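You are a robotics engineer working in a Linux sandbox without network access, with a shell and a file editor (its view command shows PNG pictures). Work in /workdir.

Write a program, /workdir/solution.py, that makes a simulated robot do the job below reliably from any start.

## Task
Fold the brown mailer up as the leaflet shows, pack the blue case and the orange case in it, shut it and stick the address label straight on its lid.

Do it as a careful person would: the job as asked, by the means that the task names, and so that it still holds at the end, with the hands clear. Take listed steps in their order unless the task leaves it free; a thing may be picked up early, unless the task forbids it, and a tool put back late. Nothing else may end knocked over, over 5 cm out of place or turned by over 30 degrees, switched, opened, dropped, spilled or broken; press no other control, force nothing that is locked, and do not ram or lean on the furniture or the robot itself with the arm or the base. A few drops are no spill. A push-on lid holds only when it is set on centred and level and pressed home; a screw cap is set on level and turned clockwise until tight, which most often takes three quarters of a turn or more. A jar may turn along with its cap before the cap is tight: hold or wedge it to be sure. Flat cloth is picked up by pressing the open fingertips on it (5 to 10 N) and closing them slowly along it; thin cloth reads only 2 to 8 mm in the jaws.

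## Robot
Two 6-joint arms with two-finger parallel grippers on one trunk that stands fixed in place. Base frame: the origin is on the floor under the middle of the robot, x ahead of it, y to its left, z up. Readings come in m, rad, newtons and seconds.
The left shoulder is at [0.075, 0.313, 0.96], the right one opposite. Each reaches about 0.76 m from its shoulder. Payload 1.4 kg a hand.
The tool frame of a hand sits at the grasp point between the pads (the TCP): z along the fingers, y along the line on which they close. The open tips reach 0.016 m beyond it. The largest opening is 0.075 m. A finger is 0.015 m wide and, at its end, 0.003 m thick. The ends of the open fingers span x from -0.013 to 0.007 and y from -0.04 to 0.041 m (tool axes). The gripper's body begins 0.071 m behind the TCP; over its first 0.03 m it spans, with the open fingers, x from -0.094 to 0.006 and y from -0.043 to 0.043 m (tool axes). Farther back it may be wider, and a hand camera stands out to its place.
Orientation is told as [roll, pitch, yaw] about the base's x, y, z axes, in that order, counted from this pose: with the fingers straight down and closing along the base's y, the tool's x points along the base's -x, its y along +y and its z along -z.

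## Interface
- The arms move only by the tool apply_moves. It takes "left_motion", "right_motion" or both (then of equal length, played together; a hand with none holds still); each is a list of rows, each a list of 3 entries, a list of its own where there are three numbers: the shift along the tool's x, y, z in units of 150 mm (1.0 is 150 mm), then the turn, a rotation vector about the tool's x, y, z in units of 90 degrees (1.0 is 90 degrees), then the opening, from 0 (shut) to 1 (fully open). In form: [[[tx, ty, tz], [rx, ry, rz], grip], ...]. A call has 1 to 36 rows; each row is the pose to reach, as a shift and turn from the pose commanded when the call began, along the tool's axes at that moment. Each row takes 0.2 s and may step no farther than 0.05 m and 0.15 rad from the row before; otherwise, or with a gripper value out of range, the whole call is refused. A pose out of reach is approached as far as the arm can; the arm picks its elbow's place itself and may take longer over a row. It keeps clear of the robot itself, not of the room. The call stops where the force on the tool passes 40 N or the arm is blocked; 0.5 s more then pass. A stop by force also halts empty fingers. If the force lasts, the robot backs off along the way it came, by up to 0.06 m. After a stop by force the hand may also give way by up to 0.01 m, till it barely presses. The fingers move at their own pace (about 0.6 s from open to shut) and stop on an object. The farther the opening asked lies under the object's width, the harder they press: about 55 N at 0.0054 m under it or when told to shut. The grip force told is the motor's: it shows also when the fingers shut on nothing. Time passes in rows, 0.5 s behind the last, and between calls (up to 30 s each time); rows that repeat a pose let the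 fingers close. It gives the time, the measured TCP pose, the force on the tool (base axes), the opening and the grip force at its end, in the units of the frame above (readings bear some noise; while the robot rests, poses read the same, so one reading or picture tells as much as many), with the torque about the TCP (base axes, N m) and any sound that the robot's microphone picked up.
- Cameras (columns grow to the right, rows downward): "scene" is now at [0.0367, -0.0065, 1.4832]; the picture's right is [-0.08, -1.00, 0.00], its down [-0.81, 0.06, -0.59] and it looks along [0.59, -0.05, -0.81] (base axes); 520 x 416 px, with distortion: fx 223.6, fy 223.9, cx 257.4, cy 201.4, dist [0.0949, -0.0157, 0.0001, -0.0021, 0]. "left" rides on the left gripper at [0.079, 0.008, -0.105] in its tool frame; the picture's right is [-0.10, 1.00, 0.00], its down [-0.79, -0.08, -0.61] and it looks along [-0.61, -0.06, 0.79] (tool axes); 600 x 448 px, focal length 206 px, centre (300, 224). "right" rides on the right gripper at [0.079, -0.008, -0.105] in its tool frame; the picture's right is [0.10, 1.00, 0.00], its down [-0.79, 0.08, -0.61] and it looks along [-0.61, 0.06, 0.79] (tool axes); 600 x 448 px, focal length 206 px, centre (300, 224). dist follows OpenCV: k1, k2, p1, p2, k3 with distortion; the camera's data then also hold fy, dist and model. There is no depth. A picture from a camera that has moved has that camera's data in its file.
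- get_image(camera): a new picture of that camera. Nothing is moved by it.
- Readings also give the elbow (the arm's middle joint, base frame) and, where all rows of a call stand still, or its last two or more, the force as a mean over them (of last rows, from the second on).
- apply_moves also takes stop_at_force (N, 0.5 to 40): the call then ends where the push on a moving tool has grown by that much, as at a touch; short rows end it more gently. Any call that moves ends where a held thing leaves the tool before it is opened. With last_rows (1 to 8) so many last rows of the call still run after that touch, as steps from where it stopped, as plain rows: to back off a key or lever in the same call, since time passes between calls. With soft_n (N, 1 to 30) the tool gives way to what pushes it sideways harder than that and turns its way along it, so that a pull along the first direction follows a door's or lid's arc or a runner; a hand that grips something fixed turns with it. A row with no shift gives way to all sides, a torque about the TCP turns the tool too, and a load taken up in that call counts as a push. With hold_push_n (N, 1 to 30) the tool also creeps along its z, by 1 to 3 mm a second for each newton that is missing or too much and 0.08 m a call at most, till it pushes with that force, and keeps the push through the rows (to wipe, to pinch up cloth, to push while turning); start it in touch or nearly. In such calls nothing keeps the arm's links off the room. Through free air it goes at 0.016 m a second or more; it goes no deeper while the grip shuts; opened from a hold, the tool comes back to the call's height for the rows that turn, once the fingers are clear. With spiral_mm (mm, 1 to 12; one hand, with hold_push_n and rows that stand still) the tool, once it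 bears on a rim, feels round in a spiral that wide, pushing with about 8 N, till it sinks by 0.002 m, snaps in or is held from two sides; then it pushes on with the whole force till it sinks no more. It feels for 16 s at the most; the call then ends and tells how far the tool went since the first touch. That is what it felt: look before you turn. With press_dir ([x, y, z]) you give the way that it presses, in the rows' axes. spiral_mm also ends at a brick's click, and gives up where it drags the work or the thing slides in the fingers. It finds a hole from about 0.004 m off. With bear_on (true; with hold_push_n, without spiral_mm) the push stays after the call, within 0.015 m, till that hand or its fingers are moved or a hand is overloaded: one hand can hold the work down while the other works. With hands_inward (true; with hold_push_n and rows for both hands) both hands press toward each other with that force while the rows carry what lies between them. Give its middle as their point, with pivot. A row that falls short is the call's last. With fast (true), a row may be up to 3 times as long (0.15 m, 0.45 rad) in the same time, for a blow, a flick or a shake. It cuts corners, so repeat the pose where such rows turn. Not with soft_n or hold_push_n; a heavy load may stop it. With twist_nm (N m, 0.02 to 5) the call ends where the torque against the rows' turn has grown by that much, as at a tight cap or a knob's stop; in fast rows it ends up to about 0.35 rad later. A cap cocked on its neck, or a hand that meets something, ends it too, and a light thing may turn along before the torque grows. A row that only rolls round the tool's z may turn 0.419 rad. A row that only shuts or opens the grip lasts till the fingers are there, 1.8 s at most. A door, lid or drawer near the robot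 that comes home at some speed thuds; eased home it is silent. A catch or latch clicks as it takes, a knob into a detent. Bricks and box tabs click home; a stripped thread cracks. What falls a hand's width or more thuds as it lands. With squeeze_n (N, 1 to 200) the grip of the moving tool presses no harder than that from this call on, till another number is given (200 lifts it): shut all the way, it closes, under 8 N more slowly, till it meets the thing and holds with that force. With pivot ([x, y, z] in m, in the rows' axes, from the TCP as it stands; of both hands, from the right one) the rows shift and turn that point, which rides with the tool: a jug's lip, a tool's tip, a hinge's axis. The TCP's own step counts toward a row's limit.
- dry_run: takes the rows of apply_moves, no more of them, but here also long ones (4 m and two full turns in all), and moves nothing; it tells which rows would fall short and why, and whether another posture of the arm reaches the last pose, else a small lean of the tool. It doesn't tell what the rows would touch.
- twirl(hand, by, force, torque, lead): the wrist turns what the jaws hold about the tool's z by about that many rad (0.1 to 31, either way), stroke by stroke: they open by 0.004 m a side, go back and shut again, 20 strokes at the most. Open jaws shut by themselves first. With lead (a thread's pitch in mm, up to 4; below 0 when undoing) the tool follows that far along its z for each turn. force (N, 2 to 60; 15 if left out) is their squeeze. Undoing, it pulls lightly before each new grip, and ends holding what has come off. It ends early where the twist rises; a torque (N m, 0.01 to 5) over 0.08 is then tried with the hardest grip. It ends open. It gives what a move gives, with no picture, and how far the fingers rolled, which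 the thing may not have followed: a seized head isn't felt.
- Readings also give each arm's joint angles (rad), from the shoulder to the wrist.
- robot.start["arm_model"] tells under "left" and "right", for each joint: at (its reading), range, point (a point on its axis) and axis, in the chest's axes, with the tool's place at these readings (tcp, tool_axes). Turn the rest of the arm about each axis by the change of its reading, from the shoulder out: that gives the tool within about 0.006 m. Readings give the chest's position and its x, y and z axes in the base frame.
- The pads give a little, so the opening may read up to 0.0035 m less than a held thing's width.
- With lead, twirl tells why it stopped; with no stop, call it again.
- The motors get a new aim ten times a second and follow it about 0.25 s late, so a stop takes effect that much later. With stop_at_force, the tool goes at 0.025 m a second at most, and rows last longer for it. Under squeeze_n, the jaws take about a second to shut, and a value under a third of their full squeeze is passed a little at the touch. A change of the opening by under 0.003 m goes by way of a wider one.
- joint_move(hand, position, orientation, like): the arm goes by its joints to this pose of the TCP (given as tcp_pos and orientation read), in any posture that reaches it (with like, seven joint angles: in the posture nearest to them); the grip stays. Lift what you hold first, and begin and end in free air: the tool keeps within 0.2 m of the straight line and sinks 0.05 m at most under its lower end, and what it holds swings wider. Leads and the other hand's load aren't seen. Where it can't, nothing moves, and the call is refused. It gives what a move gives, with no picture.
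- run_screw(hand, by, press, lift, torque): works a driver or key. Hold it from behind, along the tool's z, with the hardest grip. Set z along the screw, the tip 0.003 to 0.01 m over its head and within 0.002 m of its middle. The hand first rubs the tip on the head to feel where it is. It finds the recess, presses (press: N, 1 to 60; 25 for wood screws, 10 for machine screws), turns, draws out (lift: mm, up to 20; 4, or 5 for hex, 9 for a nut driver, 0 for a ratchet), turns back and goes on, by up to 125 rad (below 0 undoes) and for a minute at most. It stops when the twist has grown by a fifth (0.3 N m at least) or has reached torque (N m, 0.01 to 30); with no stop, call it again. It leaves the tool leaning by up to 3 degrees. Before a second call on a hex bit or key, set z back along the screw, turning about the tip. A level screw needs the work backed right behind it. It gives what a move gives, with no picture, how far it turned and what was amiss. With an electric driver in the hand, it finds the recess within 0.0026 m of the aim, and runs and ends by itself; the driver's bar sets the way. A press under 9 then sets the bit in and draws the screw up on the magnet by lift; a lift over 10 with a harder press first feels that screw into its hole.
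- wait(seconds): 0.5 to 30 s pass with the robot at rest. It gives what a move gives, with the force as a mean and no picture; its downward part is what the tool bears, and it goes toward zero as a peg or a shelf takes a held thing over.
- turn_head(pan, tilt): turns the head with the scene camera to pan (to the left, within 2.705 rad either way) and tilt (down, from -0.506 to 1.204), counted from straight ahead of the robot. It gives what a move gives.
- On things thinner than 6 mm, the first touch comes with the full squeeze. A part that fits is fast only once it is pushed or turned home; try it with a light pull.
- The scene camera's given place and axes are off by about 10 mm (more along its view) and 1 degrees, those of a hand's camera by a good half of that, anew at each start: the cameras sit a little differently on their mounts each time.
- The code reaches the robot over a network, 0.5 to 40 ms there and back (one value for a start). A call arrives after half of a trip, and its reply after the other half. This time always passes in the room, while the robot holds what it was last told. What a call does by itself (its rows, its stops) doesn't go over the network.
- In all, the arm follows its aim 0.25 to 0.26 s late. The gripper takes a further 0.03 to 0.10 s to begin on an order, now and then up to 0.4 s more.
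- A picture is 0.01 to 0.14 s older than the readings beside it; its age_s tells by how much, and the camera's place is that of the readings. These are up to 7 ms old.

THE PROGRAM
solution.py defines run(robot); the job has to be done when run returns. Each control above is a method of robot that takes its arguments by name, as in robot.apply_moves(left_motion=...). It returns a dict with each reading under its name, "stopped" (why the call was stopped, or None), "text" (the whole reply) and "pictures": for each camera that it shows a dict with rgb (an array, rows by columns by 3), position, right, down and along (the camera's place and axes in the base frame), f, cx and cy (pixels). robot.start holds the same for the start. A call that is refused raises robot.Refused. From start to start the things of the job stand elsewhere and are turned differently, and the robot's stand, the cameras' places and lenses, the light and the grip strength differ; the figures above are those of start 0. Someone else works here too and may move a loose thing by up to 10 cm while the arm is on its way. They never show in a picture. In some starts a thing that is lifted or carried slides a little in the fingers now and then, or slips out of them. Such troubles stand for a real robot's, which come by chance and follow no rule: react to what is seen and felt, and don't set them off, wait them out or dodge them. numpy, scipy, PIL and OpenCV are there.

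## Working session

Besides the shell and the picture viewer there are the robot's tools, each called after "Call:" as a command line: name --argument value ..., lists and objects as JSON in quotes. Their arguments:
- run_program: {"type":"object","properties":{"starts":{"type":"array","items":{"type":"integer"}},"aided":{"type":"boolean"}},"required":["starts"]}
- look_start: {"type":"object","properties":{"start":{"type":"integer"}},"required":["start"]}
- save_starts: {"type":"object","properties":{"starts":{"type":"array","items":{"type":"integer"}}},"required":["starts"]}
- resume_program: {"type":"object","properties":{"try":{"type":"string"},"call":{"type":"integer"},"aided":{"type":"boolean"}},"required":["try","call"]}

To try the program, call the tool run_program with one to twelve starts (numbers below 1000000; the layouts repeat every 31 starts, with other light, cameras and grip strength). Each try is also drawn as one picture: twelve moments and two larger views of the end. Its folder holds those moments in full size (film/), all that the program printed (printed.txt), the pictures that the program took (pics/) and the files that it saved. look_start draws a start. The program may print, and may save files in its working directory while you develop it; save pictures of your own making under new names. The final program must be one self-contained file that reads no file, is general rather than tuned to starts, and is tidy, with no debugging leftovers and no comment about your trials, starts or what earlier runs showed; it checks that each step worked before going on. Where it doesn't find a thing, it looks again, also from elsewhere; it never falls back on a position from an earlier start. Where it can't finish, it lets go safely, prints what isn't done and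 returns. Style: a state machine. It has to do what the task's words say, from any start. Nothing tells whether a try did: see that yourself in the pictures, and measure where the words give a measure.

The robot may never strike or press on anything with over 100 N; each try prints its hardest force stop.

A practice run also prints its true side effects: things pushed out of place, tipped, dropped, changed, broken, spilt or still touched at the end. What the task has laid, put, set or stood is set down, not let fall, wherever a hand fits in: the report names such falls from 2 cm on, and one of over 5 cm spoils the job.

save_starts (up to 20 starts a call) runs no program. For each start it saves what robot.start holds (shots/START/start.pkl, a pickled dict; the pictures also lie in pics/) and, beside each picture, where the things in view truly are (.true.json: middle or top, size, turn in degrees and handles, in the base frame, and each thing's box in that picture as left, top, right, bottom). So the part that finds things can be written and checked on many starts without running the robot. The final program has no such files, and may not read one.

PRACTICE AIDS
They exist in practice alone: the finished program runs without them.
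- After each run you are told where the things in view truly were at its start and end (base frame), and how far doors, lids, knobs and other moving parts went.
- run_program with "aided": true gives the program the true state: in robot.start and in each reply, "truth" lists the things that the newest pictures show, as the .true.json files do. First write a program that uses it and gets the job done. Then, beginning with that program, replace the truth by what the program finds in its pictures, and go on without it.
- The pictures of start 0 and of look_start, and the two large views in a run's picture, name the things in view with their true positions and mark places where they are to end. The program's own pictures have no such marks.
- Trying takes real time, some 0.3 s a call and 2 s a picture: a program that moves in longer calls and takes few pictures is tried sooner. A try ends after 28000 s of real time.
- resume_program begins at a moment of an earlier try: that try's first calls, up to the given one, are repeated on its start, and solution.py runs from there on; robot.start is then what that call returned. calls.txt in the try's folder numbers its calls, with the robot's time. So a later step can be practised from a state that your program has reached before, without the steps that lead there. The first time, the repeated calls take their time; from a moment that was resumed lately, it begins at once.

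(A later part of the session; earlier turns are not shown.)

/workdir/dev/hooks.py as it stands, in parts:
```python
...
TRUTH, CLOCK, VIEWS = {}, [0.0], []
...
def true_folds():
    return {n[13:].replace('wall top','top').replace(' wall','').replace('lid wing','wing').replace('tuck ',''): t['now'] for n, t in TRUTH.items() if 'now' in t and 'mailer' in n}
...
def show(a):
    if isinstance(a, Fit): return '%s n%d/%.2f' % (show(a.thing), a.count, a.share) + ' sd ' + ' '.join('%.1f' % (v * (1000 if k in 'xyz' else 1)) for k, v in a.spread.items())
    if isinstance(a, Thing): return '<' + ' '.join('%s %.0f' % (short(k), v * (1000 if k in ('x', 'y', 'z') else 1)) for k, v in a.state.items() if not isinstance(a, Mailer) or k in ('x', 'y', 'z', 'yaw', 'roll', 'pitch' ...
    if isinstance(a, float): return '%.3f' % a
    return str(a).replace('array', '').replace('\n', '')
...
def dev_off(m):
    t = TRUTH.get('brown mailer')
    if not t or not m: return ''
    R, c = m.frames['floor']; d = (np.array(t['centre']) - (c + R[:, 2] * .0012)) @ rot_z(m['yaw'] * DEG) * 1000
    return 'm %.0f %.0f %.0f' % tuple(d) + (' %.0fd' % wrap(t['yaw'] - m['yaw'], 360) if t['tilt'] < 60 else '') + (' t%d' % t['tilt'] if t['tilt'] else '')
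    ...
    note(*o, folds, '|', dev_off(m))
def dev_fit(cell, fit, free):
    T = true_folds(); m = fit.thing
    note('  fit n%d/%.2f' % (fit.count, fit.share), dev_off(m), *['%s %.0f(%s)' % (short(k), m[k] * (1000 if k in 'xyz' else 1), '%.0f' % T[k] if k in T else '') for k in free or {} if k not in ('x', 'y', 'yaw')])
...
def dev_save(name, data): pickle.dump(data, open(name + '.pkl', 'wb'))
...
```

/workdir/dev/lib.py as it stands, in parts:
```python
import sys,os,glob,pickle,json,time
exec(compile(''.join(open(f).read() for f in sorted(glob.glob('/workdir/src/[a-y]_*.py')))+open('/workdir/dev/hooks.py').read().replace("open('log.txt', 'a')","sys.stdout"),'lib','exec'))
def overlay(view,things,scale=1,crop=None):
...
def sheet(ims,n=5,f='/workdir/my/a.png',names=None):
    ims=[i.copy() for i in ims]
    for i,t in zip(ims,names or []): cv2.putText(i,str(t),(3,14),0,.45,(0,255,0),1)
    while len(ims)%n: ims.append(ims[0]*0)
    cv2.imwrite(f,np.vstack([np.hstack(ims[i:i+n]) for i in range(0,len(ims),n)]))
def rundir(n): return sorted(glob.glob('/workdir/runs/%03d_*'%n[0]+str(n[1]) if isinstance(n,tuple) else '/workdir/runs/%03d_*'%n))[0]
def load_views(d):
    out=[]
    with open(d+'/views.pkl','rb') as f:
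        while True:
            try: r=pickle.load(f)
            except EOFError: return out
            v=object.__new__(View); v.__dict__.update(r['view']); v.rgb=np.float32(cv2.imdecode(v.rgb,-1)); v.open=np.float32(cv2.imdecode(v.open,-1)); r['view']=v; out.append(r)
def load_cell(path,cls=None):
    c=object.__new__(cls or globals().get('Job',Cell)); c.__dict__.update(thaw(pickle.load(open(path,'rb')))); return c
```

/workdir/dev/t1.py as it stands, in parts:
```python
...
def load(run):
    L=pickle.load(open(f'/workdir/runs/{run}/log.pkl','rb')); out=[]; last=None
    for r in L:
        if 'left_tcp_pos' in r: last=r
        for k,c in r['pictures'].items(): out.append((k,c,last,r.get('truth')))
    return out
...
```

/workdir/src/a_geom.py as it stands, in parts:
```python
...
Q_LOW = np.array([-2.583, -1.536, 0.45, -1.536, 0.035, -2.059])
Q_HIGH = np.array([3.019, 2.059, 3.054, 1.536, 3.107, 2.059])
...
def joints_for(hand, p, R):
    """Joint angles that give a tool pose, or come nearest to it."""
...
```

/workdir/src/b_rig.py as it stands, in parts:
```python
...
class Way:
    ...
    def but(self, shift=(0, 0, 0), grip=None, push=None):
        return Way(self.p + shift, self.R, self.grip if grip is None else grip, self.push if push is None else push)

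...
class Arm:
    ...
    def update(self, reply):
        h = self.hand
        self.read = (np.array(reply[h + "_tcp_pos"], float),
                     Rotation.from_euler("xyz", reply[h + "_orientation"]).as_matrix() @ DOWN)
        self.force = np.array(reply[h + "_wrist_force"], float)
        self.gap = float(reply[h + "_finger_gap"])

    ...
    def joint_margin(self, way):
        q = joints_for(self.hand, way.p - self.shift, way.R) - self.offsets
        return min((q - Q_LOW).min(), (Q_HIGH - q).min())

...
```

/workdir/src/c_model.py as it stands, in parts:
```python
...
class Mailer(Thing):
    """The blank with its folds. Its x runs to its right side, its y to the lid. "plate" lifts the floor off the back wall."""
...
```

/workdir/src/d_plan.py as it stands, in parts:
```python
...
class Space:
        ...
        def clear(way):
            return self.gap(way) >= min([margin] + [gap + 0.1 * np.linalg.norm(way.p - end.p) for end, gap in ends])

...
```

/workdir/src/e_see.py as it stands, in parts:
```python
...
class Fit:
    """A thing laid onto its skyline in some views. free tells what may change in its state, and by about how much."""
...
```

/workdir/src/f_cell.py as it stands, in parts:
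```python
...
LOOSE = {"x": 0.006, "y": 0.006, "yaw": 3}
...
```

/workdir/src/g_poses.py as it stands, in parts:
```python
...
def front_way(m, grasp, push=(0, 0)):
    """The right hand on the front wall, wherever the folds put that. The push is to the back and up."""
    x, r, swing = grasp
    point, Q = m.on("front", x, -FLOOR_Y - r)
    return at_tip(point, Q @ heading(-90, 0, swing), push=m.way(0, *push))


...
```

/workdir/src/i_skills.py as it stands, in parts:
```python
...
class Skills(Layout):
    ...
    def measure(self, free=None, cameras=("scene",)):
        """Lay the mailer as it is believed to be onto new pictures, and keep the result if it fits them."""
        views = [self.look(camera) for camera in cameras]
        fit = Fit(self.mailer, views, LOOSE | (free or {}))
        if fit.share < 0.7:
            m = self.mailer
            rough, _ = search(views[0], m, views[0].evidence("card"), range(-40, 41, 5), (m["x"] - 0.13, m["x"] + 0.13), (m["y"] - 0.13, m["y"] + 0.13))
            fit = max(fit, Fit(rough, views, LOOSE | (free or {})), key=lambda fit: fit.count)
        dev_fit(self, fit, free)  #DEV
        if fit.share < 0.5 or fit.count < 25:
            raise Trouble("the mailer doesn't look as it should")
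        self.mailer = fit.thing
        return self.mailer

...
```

```bash
cd /workdir; ./l 13 | tail -n +26
```

```text
 205   side under 10.4 3.4 3.0 end 26.9
 206   .scoop_side l(-174 -26 25) lag(3 -0 4) g3.7 li 8 lt 7 | m -6 -1 -0 1d
 208   .shut l(-173 -26 25) lag(3 0 4) g2.1 li 11 lo 7 | m -6 -1 -0 1d
 209   .ease r(39 -11 7) lag(-1 -1 4) g0.2  | m -6 -1 1 0d
 210   .lift_off r(39 -9 34) lag(-1 1 1) g0.2  | m -6 -1 1 0d
 210 STATE take_front #20 at <x 450 yaw 296 y 16> li 11 lo 7 lt 9 cpu 1
 220   .take_front l(-223 -20 100) lag(0 2 0) g2.1 li -2 lt -1 | m -52 6 77 2d t20
 222   fit n575/0.63 m -7 3 -5 -0d t21 z 84() roll 1() pitch -22() back 5(0) lo 9(6) li -5(-1)
 223   .take_front r(64 -100 131) lag(-0 1 3) g67.9  | m -7 3 -4 -0d t21
 223   fit n322/0.74 m -6 4 -7 0d t21 z 87() roll 0() pitch -21() back 3(0) lo 7(6) li -2(-0)
 224   .take_front r(42 -67 113) lag(-0 -1 -1) g67.9  | m -6 4 -7 0d t21
 226   .take_front r(42 -65 113) lag(-1 0 -1) g11.6  | m -6 4 -7 0d t21
 227   .shut r(42 -65 113) lag(-0 1 -1) g2.6 front 6 lo 3 | m -6 4 -8 0d t22
 228   .ease l(-177 -15 99) lag(1 -0 -1) g2.1  | m -6 4 -8 0d t22
 229   .let_go l(-179 -18 98) lag(-0 -3 -2) g45.4  | m -6 4 -8 0d t22
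 230   .let_go l(-217 -10 108) lag(1 3 4) g45.4  | m -6 4 -8 0d t22
 230 STATE raise_floor #34 at <x 429 y 57 yaw -62 z 87 roll 0 pitch -21 back 3> front 5 lo 3 cpu 2
 231   .hold_front r(17 -54 60) lag(2 4 6) g2.6 back 8 front 10 | m -29 16 -58 -1d t16
 231   fit n261/0.70 m -5 4 -10 1d t16 z 39() pitch -15() roll 1() front 9(10) back 10(8)
 231 grasp [41.8 19.4 29.9]
 231 axes left back room 12 off 15
 236   .go l(-25 75 44) lag(0 -4 1) g0.0 lid 6 | m -5 4 -10 1d t16
 237   .raise_floo l(-24 76 17) lag(2 -2 -0) g0.0 r(40 -58 52) lag(-2 4 8) g2.6  | m -7 11 -17 1d t15
 240   .press_on l(-26 74 2) lag(-1 -4 -1) g0.0 back 18 lid 1 | m -7 9 -23 1d t18
 240   fit n191/0.62 m -7 -3 0 1d t18 plate 19() front 4(8) lid 4(1)
 240 grasp [40.6 28.6 30. ]
 241   .hold_front r(43 -55 76) lag(2 -1 -0) g2.6 back 33 front 5 | m -7 3 12 1d t33
 243   .hold_front r(43 -16 109) lag(3 -3 -4) g2.6 back 56 | m -7 12 13 2d t57
 244   .hold_front r(44 -29 74) lag(3 -62 -54) g2.6 back 29 front 71 lo 6 ro 3 | m -6 -20 -19 2d t29
 246   .ease l(-24 65 4) lag(1 -3 1) g0.0 lfe -5 | m -7 -26 -27 2d t25
 246   .lift_off l(-23 66 24) lag(2 -2 1) g0.0  | m -7 -24 -28 3d t24
 250   .go l(-358 24 245) lag(0 0 1) g75.3 front 75 | m -6 -21 -30 3d t22
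 250 STATE crease_back #48 at <plate 82 front 3 x 438 y 88 yaw -64 lid 0> back 26 front 75 lfe -5 lo 6 cpu 3
 255   .hold_front r(-19 -66 138) lag(0 -1 1) g2.6 back 34 front 42 lfe -1 | m 6 -66 24 -85d t46
 256   .hold_front r(48 47 120) lag(8 2 -9) g2.6  | m 10 29 -2 1d t43
 257   .hold_front r(59 75 105) lag(18 15 -24) g2.6 back 38 front 52 | m 23 56 -8 1d t40
 258   .hold_front r(56 101 101) lag(16 12 -22) g2.4 front 65 | m 19 71 -11 1d t39
 259   .hold_front r(52 119 92) lag(11 6 -19) g2.4 front 78 lfe -6 | m 12 73 -13 1d t39
 260   .hold_front r(49 132 84) lag(8 -3 -13) g2.4 front 93 | m 7 71 -12 2d t37
 262   .hold_front r(48 146 67) lag(7 -6 -11) g2.4 back 29 front 113 | m 6 77 -12 2d t29
 267   .hold_front r(41 71 136) lag(0 -0 1) g2.4 back 33 front 56 lfe -0 lo 3 | m -0 5 43 1d t44
 272   .hold_front r(80 179 102) lag(6 0 -5) g2.4 back 29 front 42 | m 7 90 13 78d t10
 275   .hold_front r(41 -47 29) lag(0 1 -1) g2.4 front 91 | m -8 -16 -47 1d
 275   fit n213/0.53 m -6 -3 -0 1d back 60(27) lid -0(0) front 89(91)
 275 grasp [43.2 27.9 29.6]
 275 STATE left_ears #61 at <x 434 y -7 yaw -73 front 89 back 60 lid -0> back 27 front 91 cpu 3
 276   .hold_front r(44 -50 28) lag(1 -2 -1) g2.4  | m -6 -3 -0 1d
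 276 axes left left back ear room 8 off 19
 285   .overbend l(-108 67 41) lag(2 13 11) g0.0 back 46 lbe 37 | m -5 -3 -0 1d
 286   .follow l(-99 42 38) lag(2 -0 1) g0.0 back 31 lbe 66 | m -5 -3 1 1d
 287   .follow l(-84 34 42) lag(2 -2 2) g0.0 lbe 87 | m -5 -3 -0 1d
 288   .follow l(-67 38 43) lag(3 1 3) g0.0 back 24 lbe 107 | m -5 -3 -0 1d
 288   .follow l(-58 42 39) lag(2 -0 2) g0.0 lbe 120 | m -5 -3 -0 1d
 289   .follow l(-53 48 33) lag(1 -0 -0) g0.0 back 21 lbe 132 | m -5 -3 -0 1d
 290   .follow l(-53 49 33) lag(0 1 -1) g0.0  | m -5 -3 -0 1d
 294   .overbend l(-115 27 58) lag(0 -0 0) g0.0 lbe 74 | m -5 -3 -0 1d
 294 axes left left front ear room 10 off 35
 299   .go l(-103 -71 29) lag(-1 -1 -0) g0.0 back 24 | m -5 -3 -0 1d
 301   .overbend l(-108 -41 29) lag(2 -2 0) g0.0 lfe 27 | m -5 -3 -0 1d
 302   .follow l(-101 -32 28) lag(-0 -7 1) g0.0 lfe 45 | m -5 -3 -0 1d
 302   .follow l(-84 -21 29) lag(2 -3 1) g0.0 lfe 88 | m -5 -3 -0 1d
 303   .follow l(-66 -17 30) lag(4 2 3) g0.0 lfe 117 | m -5 -3 -0 1d
 304   .follow l(-58 -21 28) lag(2 3 0) g0.0 lfe 133 | m -5 -3 -0 1d
 305   .follow l(-53 -31 25) lag(0 -0 -3) g0.0 lfe 152 | m -5 -3 -0 1d
 306   .follow l(-53 -31 30) lag(1 0 2) g0.0  | m -5 -3 -0 1d
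 310   .overbend l(-111 -13 54) lag(-1 2 0) g0.0 lfe 86 | m -5 -3 -0 1d
 310   fit n126/0.58 m -6 -3 -0 1d back 63(24) lid 1(0)
 310 STATE left_side #83 at <x 435 y -8 yaw -73 front 92 back 63 lid 1> back 24 front 92 lbe 74 lfe 86 lo 3 cpu 5
 310 HALT
```

```bash
cd /workdir; for r in 053 058; do echo "--- $r"; awk '/^def run/,0' runs/${r}_start13/solution.py | cut -c1-260; cut -c1-150 runs/${r}_start13/log.txt | head -40; done; sed -n 259,268p dev/x.py | cut -c1-260
```

```text
--- 053
def run(robot):
    b=X(robot,CAL[13]); b.restore('/workdir/runs/046_start13/under.pkl'); b.watch=('front','back'); m0=b.m
    m=b.m=Mailer(0.445,0.11,-58*DEG)
    R=toolq(m,-95,27,35,1); b.go('right',at_tip(m.at(50,-150,100),R,.9),m=m0)
    w=b['left'].goal; w1=turned(w,m0.middle,EZ*(m.yaw-m0.yaw),m.middle-m0.middle)
    w2=at_tip(m.at(-187,-20,100),rot(m.way(-22*DEG,0,0))@toolq(m,180,5,0,1),0,push=[0,0,.3])
    b.mv('left',w.but([0,0,.03]),w1.but([0,0,.04]),w2,step=0.02); b.pic('scene'); b.rep('lifted','left')
    c,Q=plane(b) if not FAKE else (m.at(-4,3,50),rot_z(m.yaw-.08)@rot_y(.31)@rot_x(-.21))
    G=at_tip(c+Q@[.042,-.076,0],R,.9)
    b.mv('right',G.but(-R[:,2]*.055),G,step=0.015); b.pic('scene'); b.rep('around','right')
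    b.mv('right',G.but(grip=.16),rest=1); b.pic('scene'); b.rep('loose','right')
    w=b['left'].goal; b.mv('left',w.but(grip=.6),rest=1); b.mv('right',G.but(grip=0),rest=2); b.mv('left',w.but(-w.R[:,2]*.04,grip=.6)); b.pic('scene'); b.rep('handed','right'); b.keep('handed')
    if not FAKE: c,Q=plane(b); g=Q.T@(b['right'].tip()-c)*1000; z=Q.T@b['right'].pose[1][:,2]; log('grasp',g,z*100)
    else: g=[42,-74]; z=[-.55,.8]
    m=b.m=Mailer(0.425,0.08,-66*DEG); gam=np.arctan2(-z[0],z[1])/DEG; log('gam',gam)
    P=lambda *a,**k:plate_pinch(b.m,*a,x=g[0],gam=gam,r=-49.4-g[1],**k); mv=lambda *w,**k:b.mv('right',*w,**k)
    mv(P(20,8,up=10),step=0.015); b.pic('scene'); b.rep('low','right')
    hold_at(b,'left',-25,80,[(m,P(20,8)),(m,P(82,2))],('back','lid')); b.m=m; b.rep('held','right')
    for th in (35,60,82):
        mv(P(th,3,push=2*np.array([np.sin(th*DEG),np.cos(th*DEG)])+th/20*np.array([np.cos(th*DEG),-np.sin(th*DEG)])),step=0.015); b.rep('plate %d'%th,'right')
    unhold(b,'left',0.02); b.m=m; b.go('left',PARK['left'],m=None); b.pic('scene'); b.rep('alone','right'); b.keep('plate')
    mv(P(76,2,up=5)); ws=[]
    for k in np.linspace(0,1,7): b.m=about_crease(m,-66-84*k,to=m.at(0,49.4,0)[:2]*(1-k)+k*np.array([.41,.11])); ws.append(P(76+10*k,2,up=8))
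    mv(*ws); b.pic('scene'); b.rep('spun','right')
    for th,f in((88,(0,-2)),(95,(1.5,-6)),(108,(1,-6)),(120,(0,-6)),(132,(-1,-5)),(143,(-1.5,-5)),(152,(-1.5,-5))):
        mv(P(th,0,push=f),step=0.012); b.rep('plate %d'%th,'right')
    b.take(robot.wait(seconds=6)); b.pic('scene'); b.rep('held','right'); b.keep('over')
    mv(P(120,0,push=(0,-3)),P(90,0,up=8)); b.rep('back','right'); m2=b.m; ws=[]
    for k in np.linspace(0,1,6): b.m=about_crease(m2,-150+72*k,to=m2.at(0,49.4,0)[:2]*(1-k**4)+k**4*np.array([.48,.06])); ws.append(P(84-36*k**.5,2,up=10))
    mv(*ws); mv(P(36,4,up=4),P(20,24,push=(0,-2)),P(0,52,push=(0,-3)),P(0,75,push=(0,-4)),P(0,92,push=(0,-5)),step=0.015); b.pic('scene'); b.rep('up','right'); b.keep('walls')
lifted l tip [-187.7  -16.4   99.3] lag [-0.7  3.5 -0.7] F [1. 0. 1.] g2 front 0.1 li -1.6 lt -1.6 | m 6 13 -3 z68 t20
   plane 5 centre [ 5.5 13.2 69.6] yaw/roll/pitch [ -2.8   8.  -18. ] front45 [ 49.8 -87.9  95.2]
around r tip [ 46.  -61.8  87.2] lag [-0.9 -0.7  0.1] F [-1. -1.  0.] g67 back 4.2 front 0.1 li -1.8 lo -1.8 lt -1.8 | m 5 -2 -4 z72 t22
loose r tip [ 46.  -60.9  85.6] lag [-0.9  0.2 -1.4] F [-1. -1.  0.] g12 back 4.1 front 0.1 li -1.6 lo -1.8 lt -1.6 | m 5 -2 -4 z73 t21
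   CHECK left trunk 2 at [-243.  -18.  105.]
handed r tip [ 46.  -60.2  86.8] lag [-0.9  0.9 -0.3] F [-0. -1.  0.] g2 back 5.3 front 7.6 | m 4 -3 -2 z67 t19
kept handed t 110.0
   plane 7 centre [ 4.2 -2.7 70.2] yaw/roll/pitch [ -1.6   2.  -19.4] front45 [  47.7 -102.   103.1]
grasp [ 42.7 -59.1  -1.6] [-51.3  85.1 -11.2]
gam 31.076501241778622
low r tip [ 41.4 -51.   55.1] lag [-1.2  1.   5. ] F [-0.  1.  0.] g2 back 6.6 front 9 | m -4 5 1 z35 t17
chose hold left gap 20 ok lean 15 az 60 cam 136
hold l tip [-19.3  80.3   3.7] lag [5.5 0.1 0.7] F [ 1.  1. 17.] g0 back 19 front 5.0 lid 3.7 | m -5 -1 1 z23 t23
held r tip [ 40.4 -54.2  48.6] lag [-2.2 -2.  -1.2] F [-2.  4.  0.] g2 back 19 front 5.0 lid 3.7 | m -5 -1 1 z23 t23
plate 35 r tip [ 41.1 -43.2  63.7] lag [-1.5 -3.9 -0.4] F [ 2. -7.  0.] g2 back 33 front 5.0 | m -5 3 1 z28 t33
plate 60 r tip [40.6 -3.5 96.3] lag [-2.1  0.9  0.5] F [ 2. -6.  2.] g2 back 61 front 0.7 lo 1.8 | m -5 22 1 z44 t61
plate 82 r tip [ 39.6  35.7 108. ] lag [-3.2  0.8 -1. ] F [ 1. -4.  3.] g2 back 84 front -0.3 lo 1.8 | m -6 41 2 z50 t84
alone r tip [ 43.6  45.3 105.7] lag [ 0.8 10.1 -3.4] F [-0. -2.  1.] g2 back 74 front 7.6 | m -2 60 1 z48 t75
kept plate t 128.4
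spun r tip [ 41.   43.9 118.5] lag [-1.7  1.5  0.6] F [0. 1. 1.] g2 back 71 front 8 lid 5.4 | m -5 56 0 z59 t78
plate 88 r tip [ 44.7  45.3 108.3] lag [ 2.  -0.4 -1.6] F [-2. -2.  4.] g2 back 77 front 10 | m -0 57 0 z49 t77
plate 95 r tip [ 44.8  62.2 109. ] lag [ 2.   3.1 -0.5] F [-1. -1.  5.] g2 back 85 front 9 | m -1 65 0 z50 t85
plate 108 r tip [ 45.5  88.4 107.9] lag [2.8 5.2 3.3] F [-2.  0.  9.] g2 back 99 front 7.9 ro 1.9 | m -0 79 -1 z50 t99
plate 120 r tip [ 44.2 108.9  95.2] lag [ 1.5  5.1 -0.2] F [1. 1. 7.] g2 back 118 front 0.3 | m -3 85 -1 z44 t119
plate 132 r tip [ 43.9 121.9  78. ] lag [ 1.2 -0.3 -4.1] F [1. 1. 3.] g2 back 135 front -3.9 | m -3 85 -1 z36 t135
plate 143 r tip [ 43.9 133.6  69.8] lag [ 1.1 -2.3  2.9] F [0. 1. 6.] g2 back 138 front -0.4 lid 6.8 | m -3 89 0 z36 t145
plate 152 r tip [ 43.3 143.2  61.5] lag [ 0.5 -1.7  8.7] F [0. 2. 8.] g2 back 139 front 0.7 lid 14 rbe -3.1 | m -2 93 0 z36 t153
held r tip [ 43.3 143.2  61.5] lag [ 0.5 -1.7  8.7] F [-0.  1.  8.] g2 back 140 front 0.5 lid 13 rbe -5.4 | m -3 93 0 z36 t154
kept over t 147.4
back r tip [ 45.4  48.6 116. ] lag [ 2.7 -0.8 -2.1] F [-0. -1. -2.] g2 back 88 front -0.5 | m 0 49 0 z55 t90
up r tip [ 41.8 -47.8  10.7] lag [-0.9  1.2 -0.6] F [ 0. -1.  4.] g2 back 72 front 90 | m -4 4 0 
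kept walls t 157.6
--- 058
def run(robot):
    b=X(robot,CAL[13]); b.restore('/workdir/runs/053_start13/over.pkl'); b.watch=('front','back')
    P=lambda *a,**k:plate_pinch(b.m,*a,x=42.7,gam=31,r=9.7,**k); mv=lambda *w,**k:b.mv('right',*w,**k)
    mv(P(143,0,push=(-1.5,-5)))
    for i in range(3): b.take(robot.wait(seconds=20)); b.rep('held','right')
    mv(P(120,0,push=(0,-3)),P(100,0,up=8)); b.rep('back','right'); m2=b.m; ws=[]
    for k in np.linspace(0,1,6): b.m=about_crease(m2,-150+72*k,to=m2.at(0,49.4,0)[:2]*(1-k**4)+k**4*np.array([.48,.06])); ws.append(P(84-36*k**.5,2,up=10))
    for w in ws: mv(w); b.rep('spin','right')
    mv(P(36,4,up=4),P(20,24,push=(0,-2)),P(0,52,push=(0,-3)),P(0,75,push=(0,-4)),P(0,92,push=(0,-5)),step=0.015); b.pic('scene'); b.rep('up','right'); b.keep('walls')
    for i in range(2): b.take(robot.wait(seconds=10)); b.rep('held','right')
held r tip [ 43.5 132.2  69.2] lag [ 0.7 -3.7  2.3] F [-1.  0.  5.] g2 back 139 front -1.9 lid 6.6 rbe -3.3 | m -3 87 0 z36 t146
held r tip [ 43.6 131.7  69.2] lag [ 0.8 -4.1  2.3] F [-1.  1.  5.] g2 back 139 front -1.9 lid 6.6 rbe -3.3 | m -3 86 0 z36 t146
held r tip [ 43.7 131.5  69.3] lag [ 0.9 -4.4  2.4] F [-1.  1.  5.] g2 back 139 front -1.9 lid 6.6 rbe -3.2 | m -3 86 0 z36 t146
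back r tip [ 43.9  68.6 117.2] lag [1.3 0.3 0.8] F [1. 1. 0.] g2 back 96 front 0.4 | m -2 60 0 z57 t99
spin r tip [-60.4 -54.4 117.4] lag [ 0.2 -1.6 -1.9] F [ 1. -1. -1.] g2 back 83 front 0.5 | m -69 -10 -72 z56 t85
spin r tip [-75.6 -67.7 108.4] lag [-0.9 -1.2 -3.6] F [ 1. -1. -0.] g2 back 72 front -0.4 | m -82 -18 -58 z50 t70
spin r tip [-66.7 -75.4 103.8] lag [-0.5 -1.  -2.8] F [-1.  0. -0.] g2 back 72 front -0.4 | m -80 -25 -44 z47 t64
spin r tip [-47.  -76.8  99.3] lag [-0.2 -2.3 -2.4] F [-2.  2. -1.] g2 back 72 front -0.7 | m -72 -29 -29 z45 t59
spin r tip [-10.6 -61.5  94.4] lag [ 2.  -1.2 -2.5] F [ 1. -1.  1.] g2 back 72 front -0.8 | m -45 -17 -15 z43 t55
spin r tip [ 42.6 -25.2  90.1] lag [-0.1 -2.1 -2.1] F [-0. -0. -1.] g2 back 72 front -0.9 | m -1 13 0 z42 t51
up r tip [ 40.5 -46.3  10.3] lag [-2.2  2.6 -0.9] F [-0. -1.  3.] g2 back 72 front 90 | m -5 6 0 
kept walls t 222.3
held r tip [ 40.7 -46.   10.5] lag [-2.   2.9 -0.7] F [ 0. -2.  5.] g2 back 72 front 90 | m -5 6 0 
held r tip [ 40.7 -46.   10.5] lag [-2.   2.9 -0.7] F [-1. -1.  5.] g2 back 72 front 90 | m -5 6 0 
def wall_pinch(m,th,r=25,x=32,gam=30,g=0,down=0,T=0,up=0):
    """pinch on the front wall, tips r from the crease"""
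    t=th*DEG; return at_tip(wall_pt(m,'front',x,r,th,-1.5)+EZ*up,toolq(m,-90,th,gam,1),g,push=m.way(0,T*np.sin(t),T*np.cos(t)-down))
def plate_pinch(m,th,phi,r=16,x=29,gam=20,g=0,push=(0,0),up=0):
    """pinch on the front wall while the floor stands at th about the back crease"""
    t,u=th*DEG,(th+phi)*DEG
    return at_tip(m.at(x,49.4-98.8*np.cos(t)-r*np.cos(u),1.5+98.8*np.sin(t)+r*np.sin(u)+up),toolq(m,-90,th+phi,gam,np.sign(x)),g,push=m.way(0,*push))
def about_crease(m,yaw,y0=49.4,to=None):
    c=m.at(0,y0,0) if to is None else np.array([*to,TABLE]); p=c-rot_z(yaw*DEG)@[0,y0/1000,0]; return Mailer(p[0],p[1],yaw*DEG)
def plane(b):
```

```bash
cd /workdir; cat > /tmp/t.py <<'E'
import sys; sys.path.insert(0,'/workdir/dev')
from lib import *
np.set_printoptions(precision=2)
c=load_cell('/workdir/runs/086_start13/at_crease_back.pkl'); print(c.grasp, show(c.mailer), {k:show(v) for k,v in c.stations.items()})
a=c['right']; print(a.offsets, a.shift)
for plate in (35,60,70,82):
    m=c.mailer.but(plate=plate); w=front_way(m,c.grasp)
    print(plate, joints_for('right',w.p,w.R), a.joint_margin(w), w.p)
print(Q_LOW,Q_HIGH)
E
python /tmp/t.py
```

```text
(np.float64(40.55079002630523), np.float64(28.56408586519897), np.float64(30.027491050876495)) <plate 82 front 3 x 438 y 88 yaw -64 lid 0> {'scoop': '<x 450 y 20 yaw -60>', 'handover': '<x 435 y 50 yaw -63>', 'raising': '<x 425 y 80 yaw -66>', 'creasing': '<x 385 y 133 yaw -150>', 'left': '<x 432 y -10 yaw -73>', 'right': '<x 440 y 120 yaw -85>', 'closing': '<x 430 y 60 yaw -90>'}
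[-0.   -0.03  0.01 -0.02  0.02 -0.03] [ 0.  0. -0.]
35 [ 0.73  0.5   2.39 -0.73  1.27 -1.4 ] 0.6613708687324724 [0.4  0.02 0.82]
60 [ 0.67  0.55  1.71  0.32  1.15 -1.37] 0.7197583816915478 [0.44 0.04 0.86]
70 [ 0.64  0.74  1.28  0.73  1.11 -1.37] 0.7159691148450791 [0.46 0.05 0.87]
82 [ 0.62  1.26  0.24  1.46  1.07 -1.38] -0.2196175700731035 [0.49 0.06 0.88]
[-2.58 -1.54  0.45 -1.54  0.04 -2.06] [3.02 2.06 3.05 1.54 3.11 2.06]
```

```bash
cd /workdir; cat > dev/vw.py <<'E'
# usage: vw.py RUN START n1 n2 ... (negative from the end; or t=LO:HI): views with the truth (green, shifted by OFFSET) and belief before the fit (red)
import sys; sys.path.insert(0,'/workdir/dev')
from lib import *
def true_mailer(r):
    T=r['truth']; TRUTH.clear(); TRUTH.update(T); return true_folds()
d=rundir((int(sys.argv[1]),int(sys.argv[2]))); V=load_views(d); a=sys.argv[3:]
if not a: print([(v['n'],v['camera'][0],round(v['t'])) for v in V]); sys.exit()
S=[v for v in V if float(a[0][2:].split(':')[0])<=v['t']<=float(a[0].split(':')[1])] if a[0].startswith('t=') else [V[int(k)] for k in a]
F=[pickle.load(open(f,'rb')) for f in glob.glob(d+'/fit_*.pkl')]
ims=[]
for v in S:
    things=[(Mailer(**f['state']),(0,255,0)) for f in F if v['n'] in f['views']] or [(Mailer(**v['belief']),(0,0,255))]
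    im=overlay(v['view'],things[:1],2,(500,400)); ims.append(im)
sheet(ims,min(3,len(ims)),names=['%d %s %.0f'%(v['n'],v['camera'],v['t']) for v in S])
E
python - <<'E'
s=open('/workdir/dev/hooks.py').read()
s=s.replace("def dev_fit(cell, fit, free):\n","def dev_fit(cell, fit, free, views=()):\n    if views: dev_save('fit_%d' % views[0].number, dict(state=fit.thing.state, views=[v.number for v in views], free=free, start=cell.mailer.state))\n")
open('/workdir/dev/hooks.py','w').write(s)
s=open('/workdir/src/i_skills.py').read()
s=s.replace("dev_fit(self, fit, free)","dev_fit(self, fit, free, views)")
open('/workdir/src/i_skills.py','w').write(s)
E
python dev/vw.py 86 13; cat > /tmp/t.py <<'E'
import sys; sys.path.insert(0,'/workdir/dev')
from lib import *
V=load_views(rundir((86,13)))
sway = {"x": 0.01, "y": 0.012, "z": 0.012, "yaw": 5, "roll": 6, "pitch": 6, "back": 3, "left outer": 6, "left inner": 8}
ims=[]
for i,free in ((1,sway),(3,sway),(5,LOOSE|{"z": 0.01, "pitch": 4, "roll": 3, "front": 4, "back": 4})):
    m=Mailer(**V[i]['belief']); TRUTH.update(V[i]['truth']); vs=[V[i]['view'],V[i+1]['view']]
    for sel in (vs[:1],vs[1:],vs):
        f=Fit(m,sel,free); print(len(sel),show(f),dev_off(f.thing))
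    print(true_folds())
    ims+=[overlay(v,[(f.thing,(0,255,0))],2,(600,450)) for v in vs]
sheet(ims,2)
E
python /tmp/t.py
```

```text
[(0, 's', 183), (1, 's', 222), (2, 'r', 222), (3, 's', 223), (4, 'r', 223), (5, 's', 231), (6, 'r', 231), (7, 's', 240), (8, 'r', 240), (9, 's', 275), (10, 'r', 275), (11, 's', 310)]
1 <x 433 y 58 yaw -62 z 82 roll 1 pitch -20 back 2> n227/0.93 sd 1.7 1.1 2.5 0.3 0.5 0.5 0.7 1.5 3.9 m -6 0 -3 0d t21
1 <x 437 y 48 yaw -61 z 85 roll 1 pitch -20 back 3> n282/0.60 sd 7.2 10.6 3.0 3.1 1.1 0.5 0.8 1.0 3.3 m -17 2 -6 -1d t21
2 <x 431 y 56 yaw -62 z 84 roll 1 pitch -22 back 5> n574/0.63 sd 0.5 0.7 0.3 0.2 0.2 0.2 0.4 0.8 2.6 m -7 3 -5 -0d t21
{'left inner': -0.7, 'right inner': 0.8, 'right top': 1.0, 'left top': -0.7, 'right outer': 0.7, 'left outer': 5.5, 'right back ear': 0.1, 'left front ear': 0.0, 'right front ear': 0.1, 'left back ear': 0.0, 'right wing': 0.0, 'front': 0.2, 'back': 0.0, 'left wing': 0.0}
1 <x 431 y 58 yaw -62 z 84 roll 0 pitch -21 back 3> n217/0.93 sd 1.6 1.0 2.4 0.3 0.4 0.5 0.7 1.5 4.1 m -5 3 -4 0d t21
1 <x 429 y 55 yaw -61 z 87 roll 2 pitch -21 back 3> n101/0.50 sd 4.1 11.0 3.7 1.9 0.9 1.2 1.6 1.5 7.0 m -7 5 -7 -1d t21
2 <x 429 y 57 yaw -62 z 87 roll 1 pitch -21 back 3> n318/0.73 sd 0.8 0.9 0.9 0.3 0.3 0.3 0.5 1.1 3.2 m -5 5 -7 0d t21
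{'left inner': -0.5, 'right inner': 0.8, 'right top': 1.0, 'left top': -0.5, 'right outer': 0.7, 'left outer': 5.5, 'right back ear': 0.4, 'left front ear': 0.0, 'right front ear': 0.1, 'left back ear': 0.0, 'right wing': 0.0, 'front': 0.2, 'back': 0.0, 'left wing': 0.0}
1 <x 430 y 83 yaw -64 z 36 pitch -15 back 9 front 10 roll 1> n209/0.88 sd 1.6 1.0 0.3 2.4 0.8 0.5 1.8 0.9 m -6 2 -7 1d t16
1 <x 425 y 80 yaw -67 z 39 pitch -15 back 10 front 8 roll 1> n60/0.45 sd 5.2 5.8 1.7 4.4 2.7 1.3 4.0 2.8 m -8 8 -10 4d t16
2 <x 428 y 84 yaw -64 z 39 pitch -16 back 10 front 9 roll 1> n275/0.74 sd 1.1 0.8 0.3 1.4 0.7 0.4 1.8 0.9 m -5 4 -10 1d t16
{'left inner': 0.2, 'right inner': 0.7, 'right top': 0.9, 'left top': -0.1, 'right outer': -0.2, 'left outer': 3.3, 'right back ear': 0.4, 'left front ear': 0.0, 'right front ear': 0.1, 'left back ear': 0.0, 'right wing': 0.0, 'front': 10.4, 'back': 7.5, 'left wing': 0.0}
```

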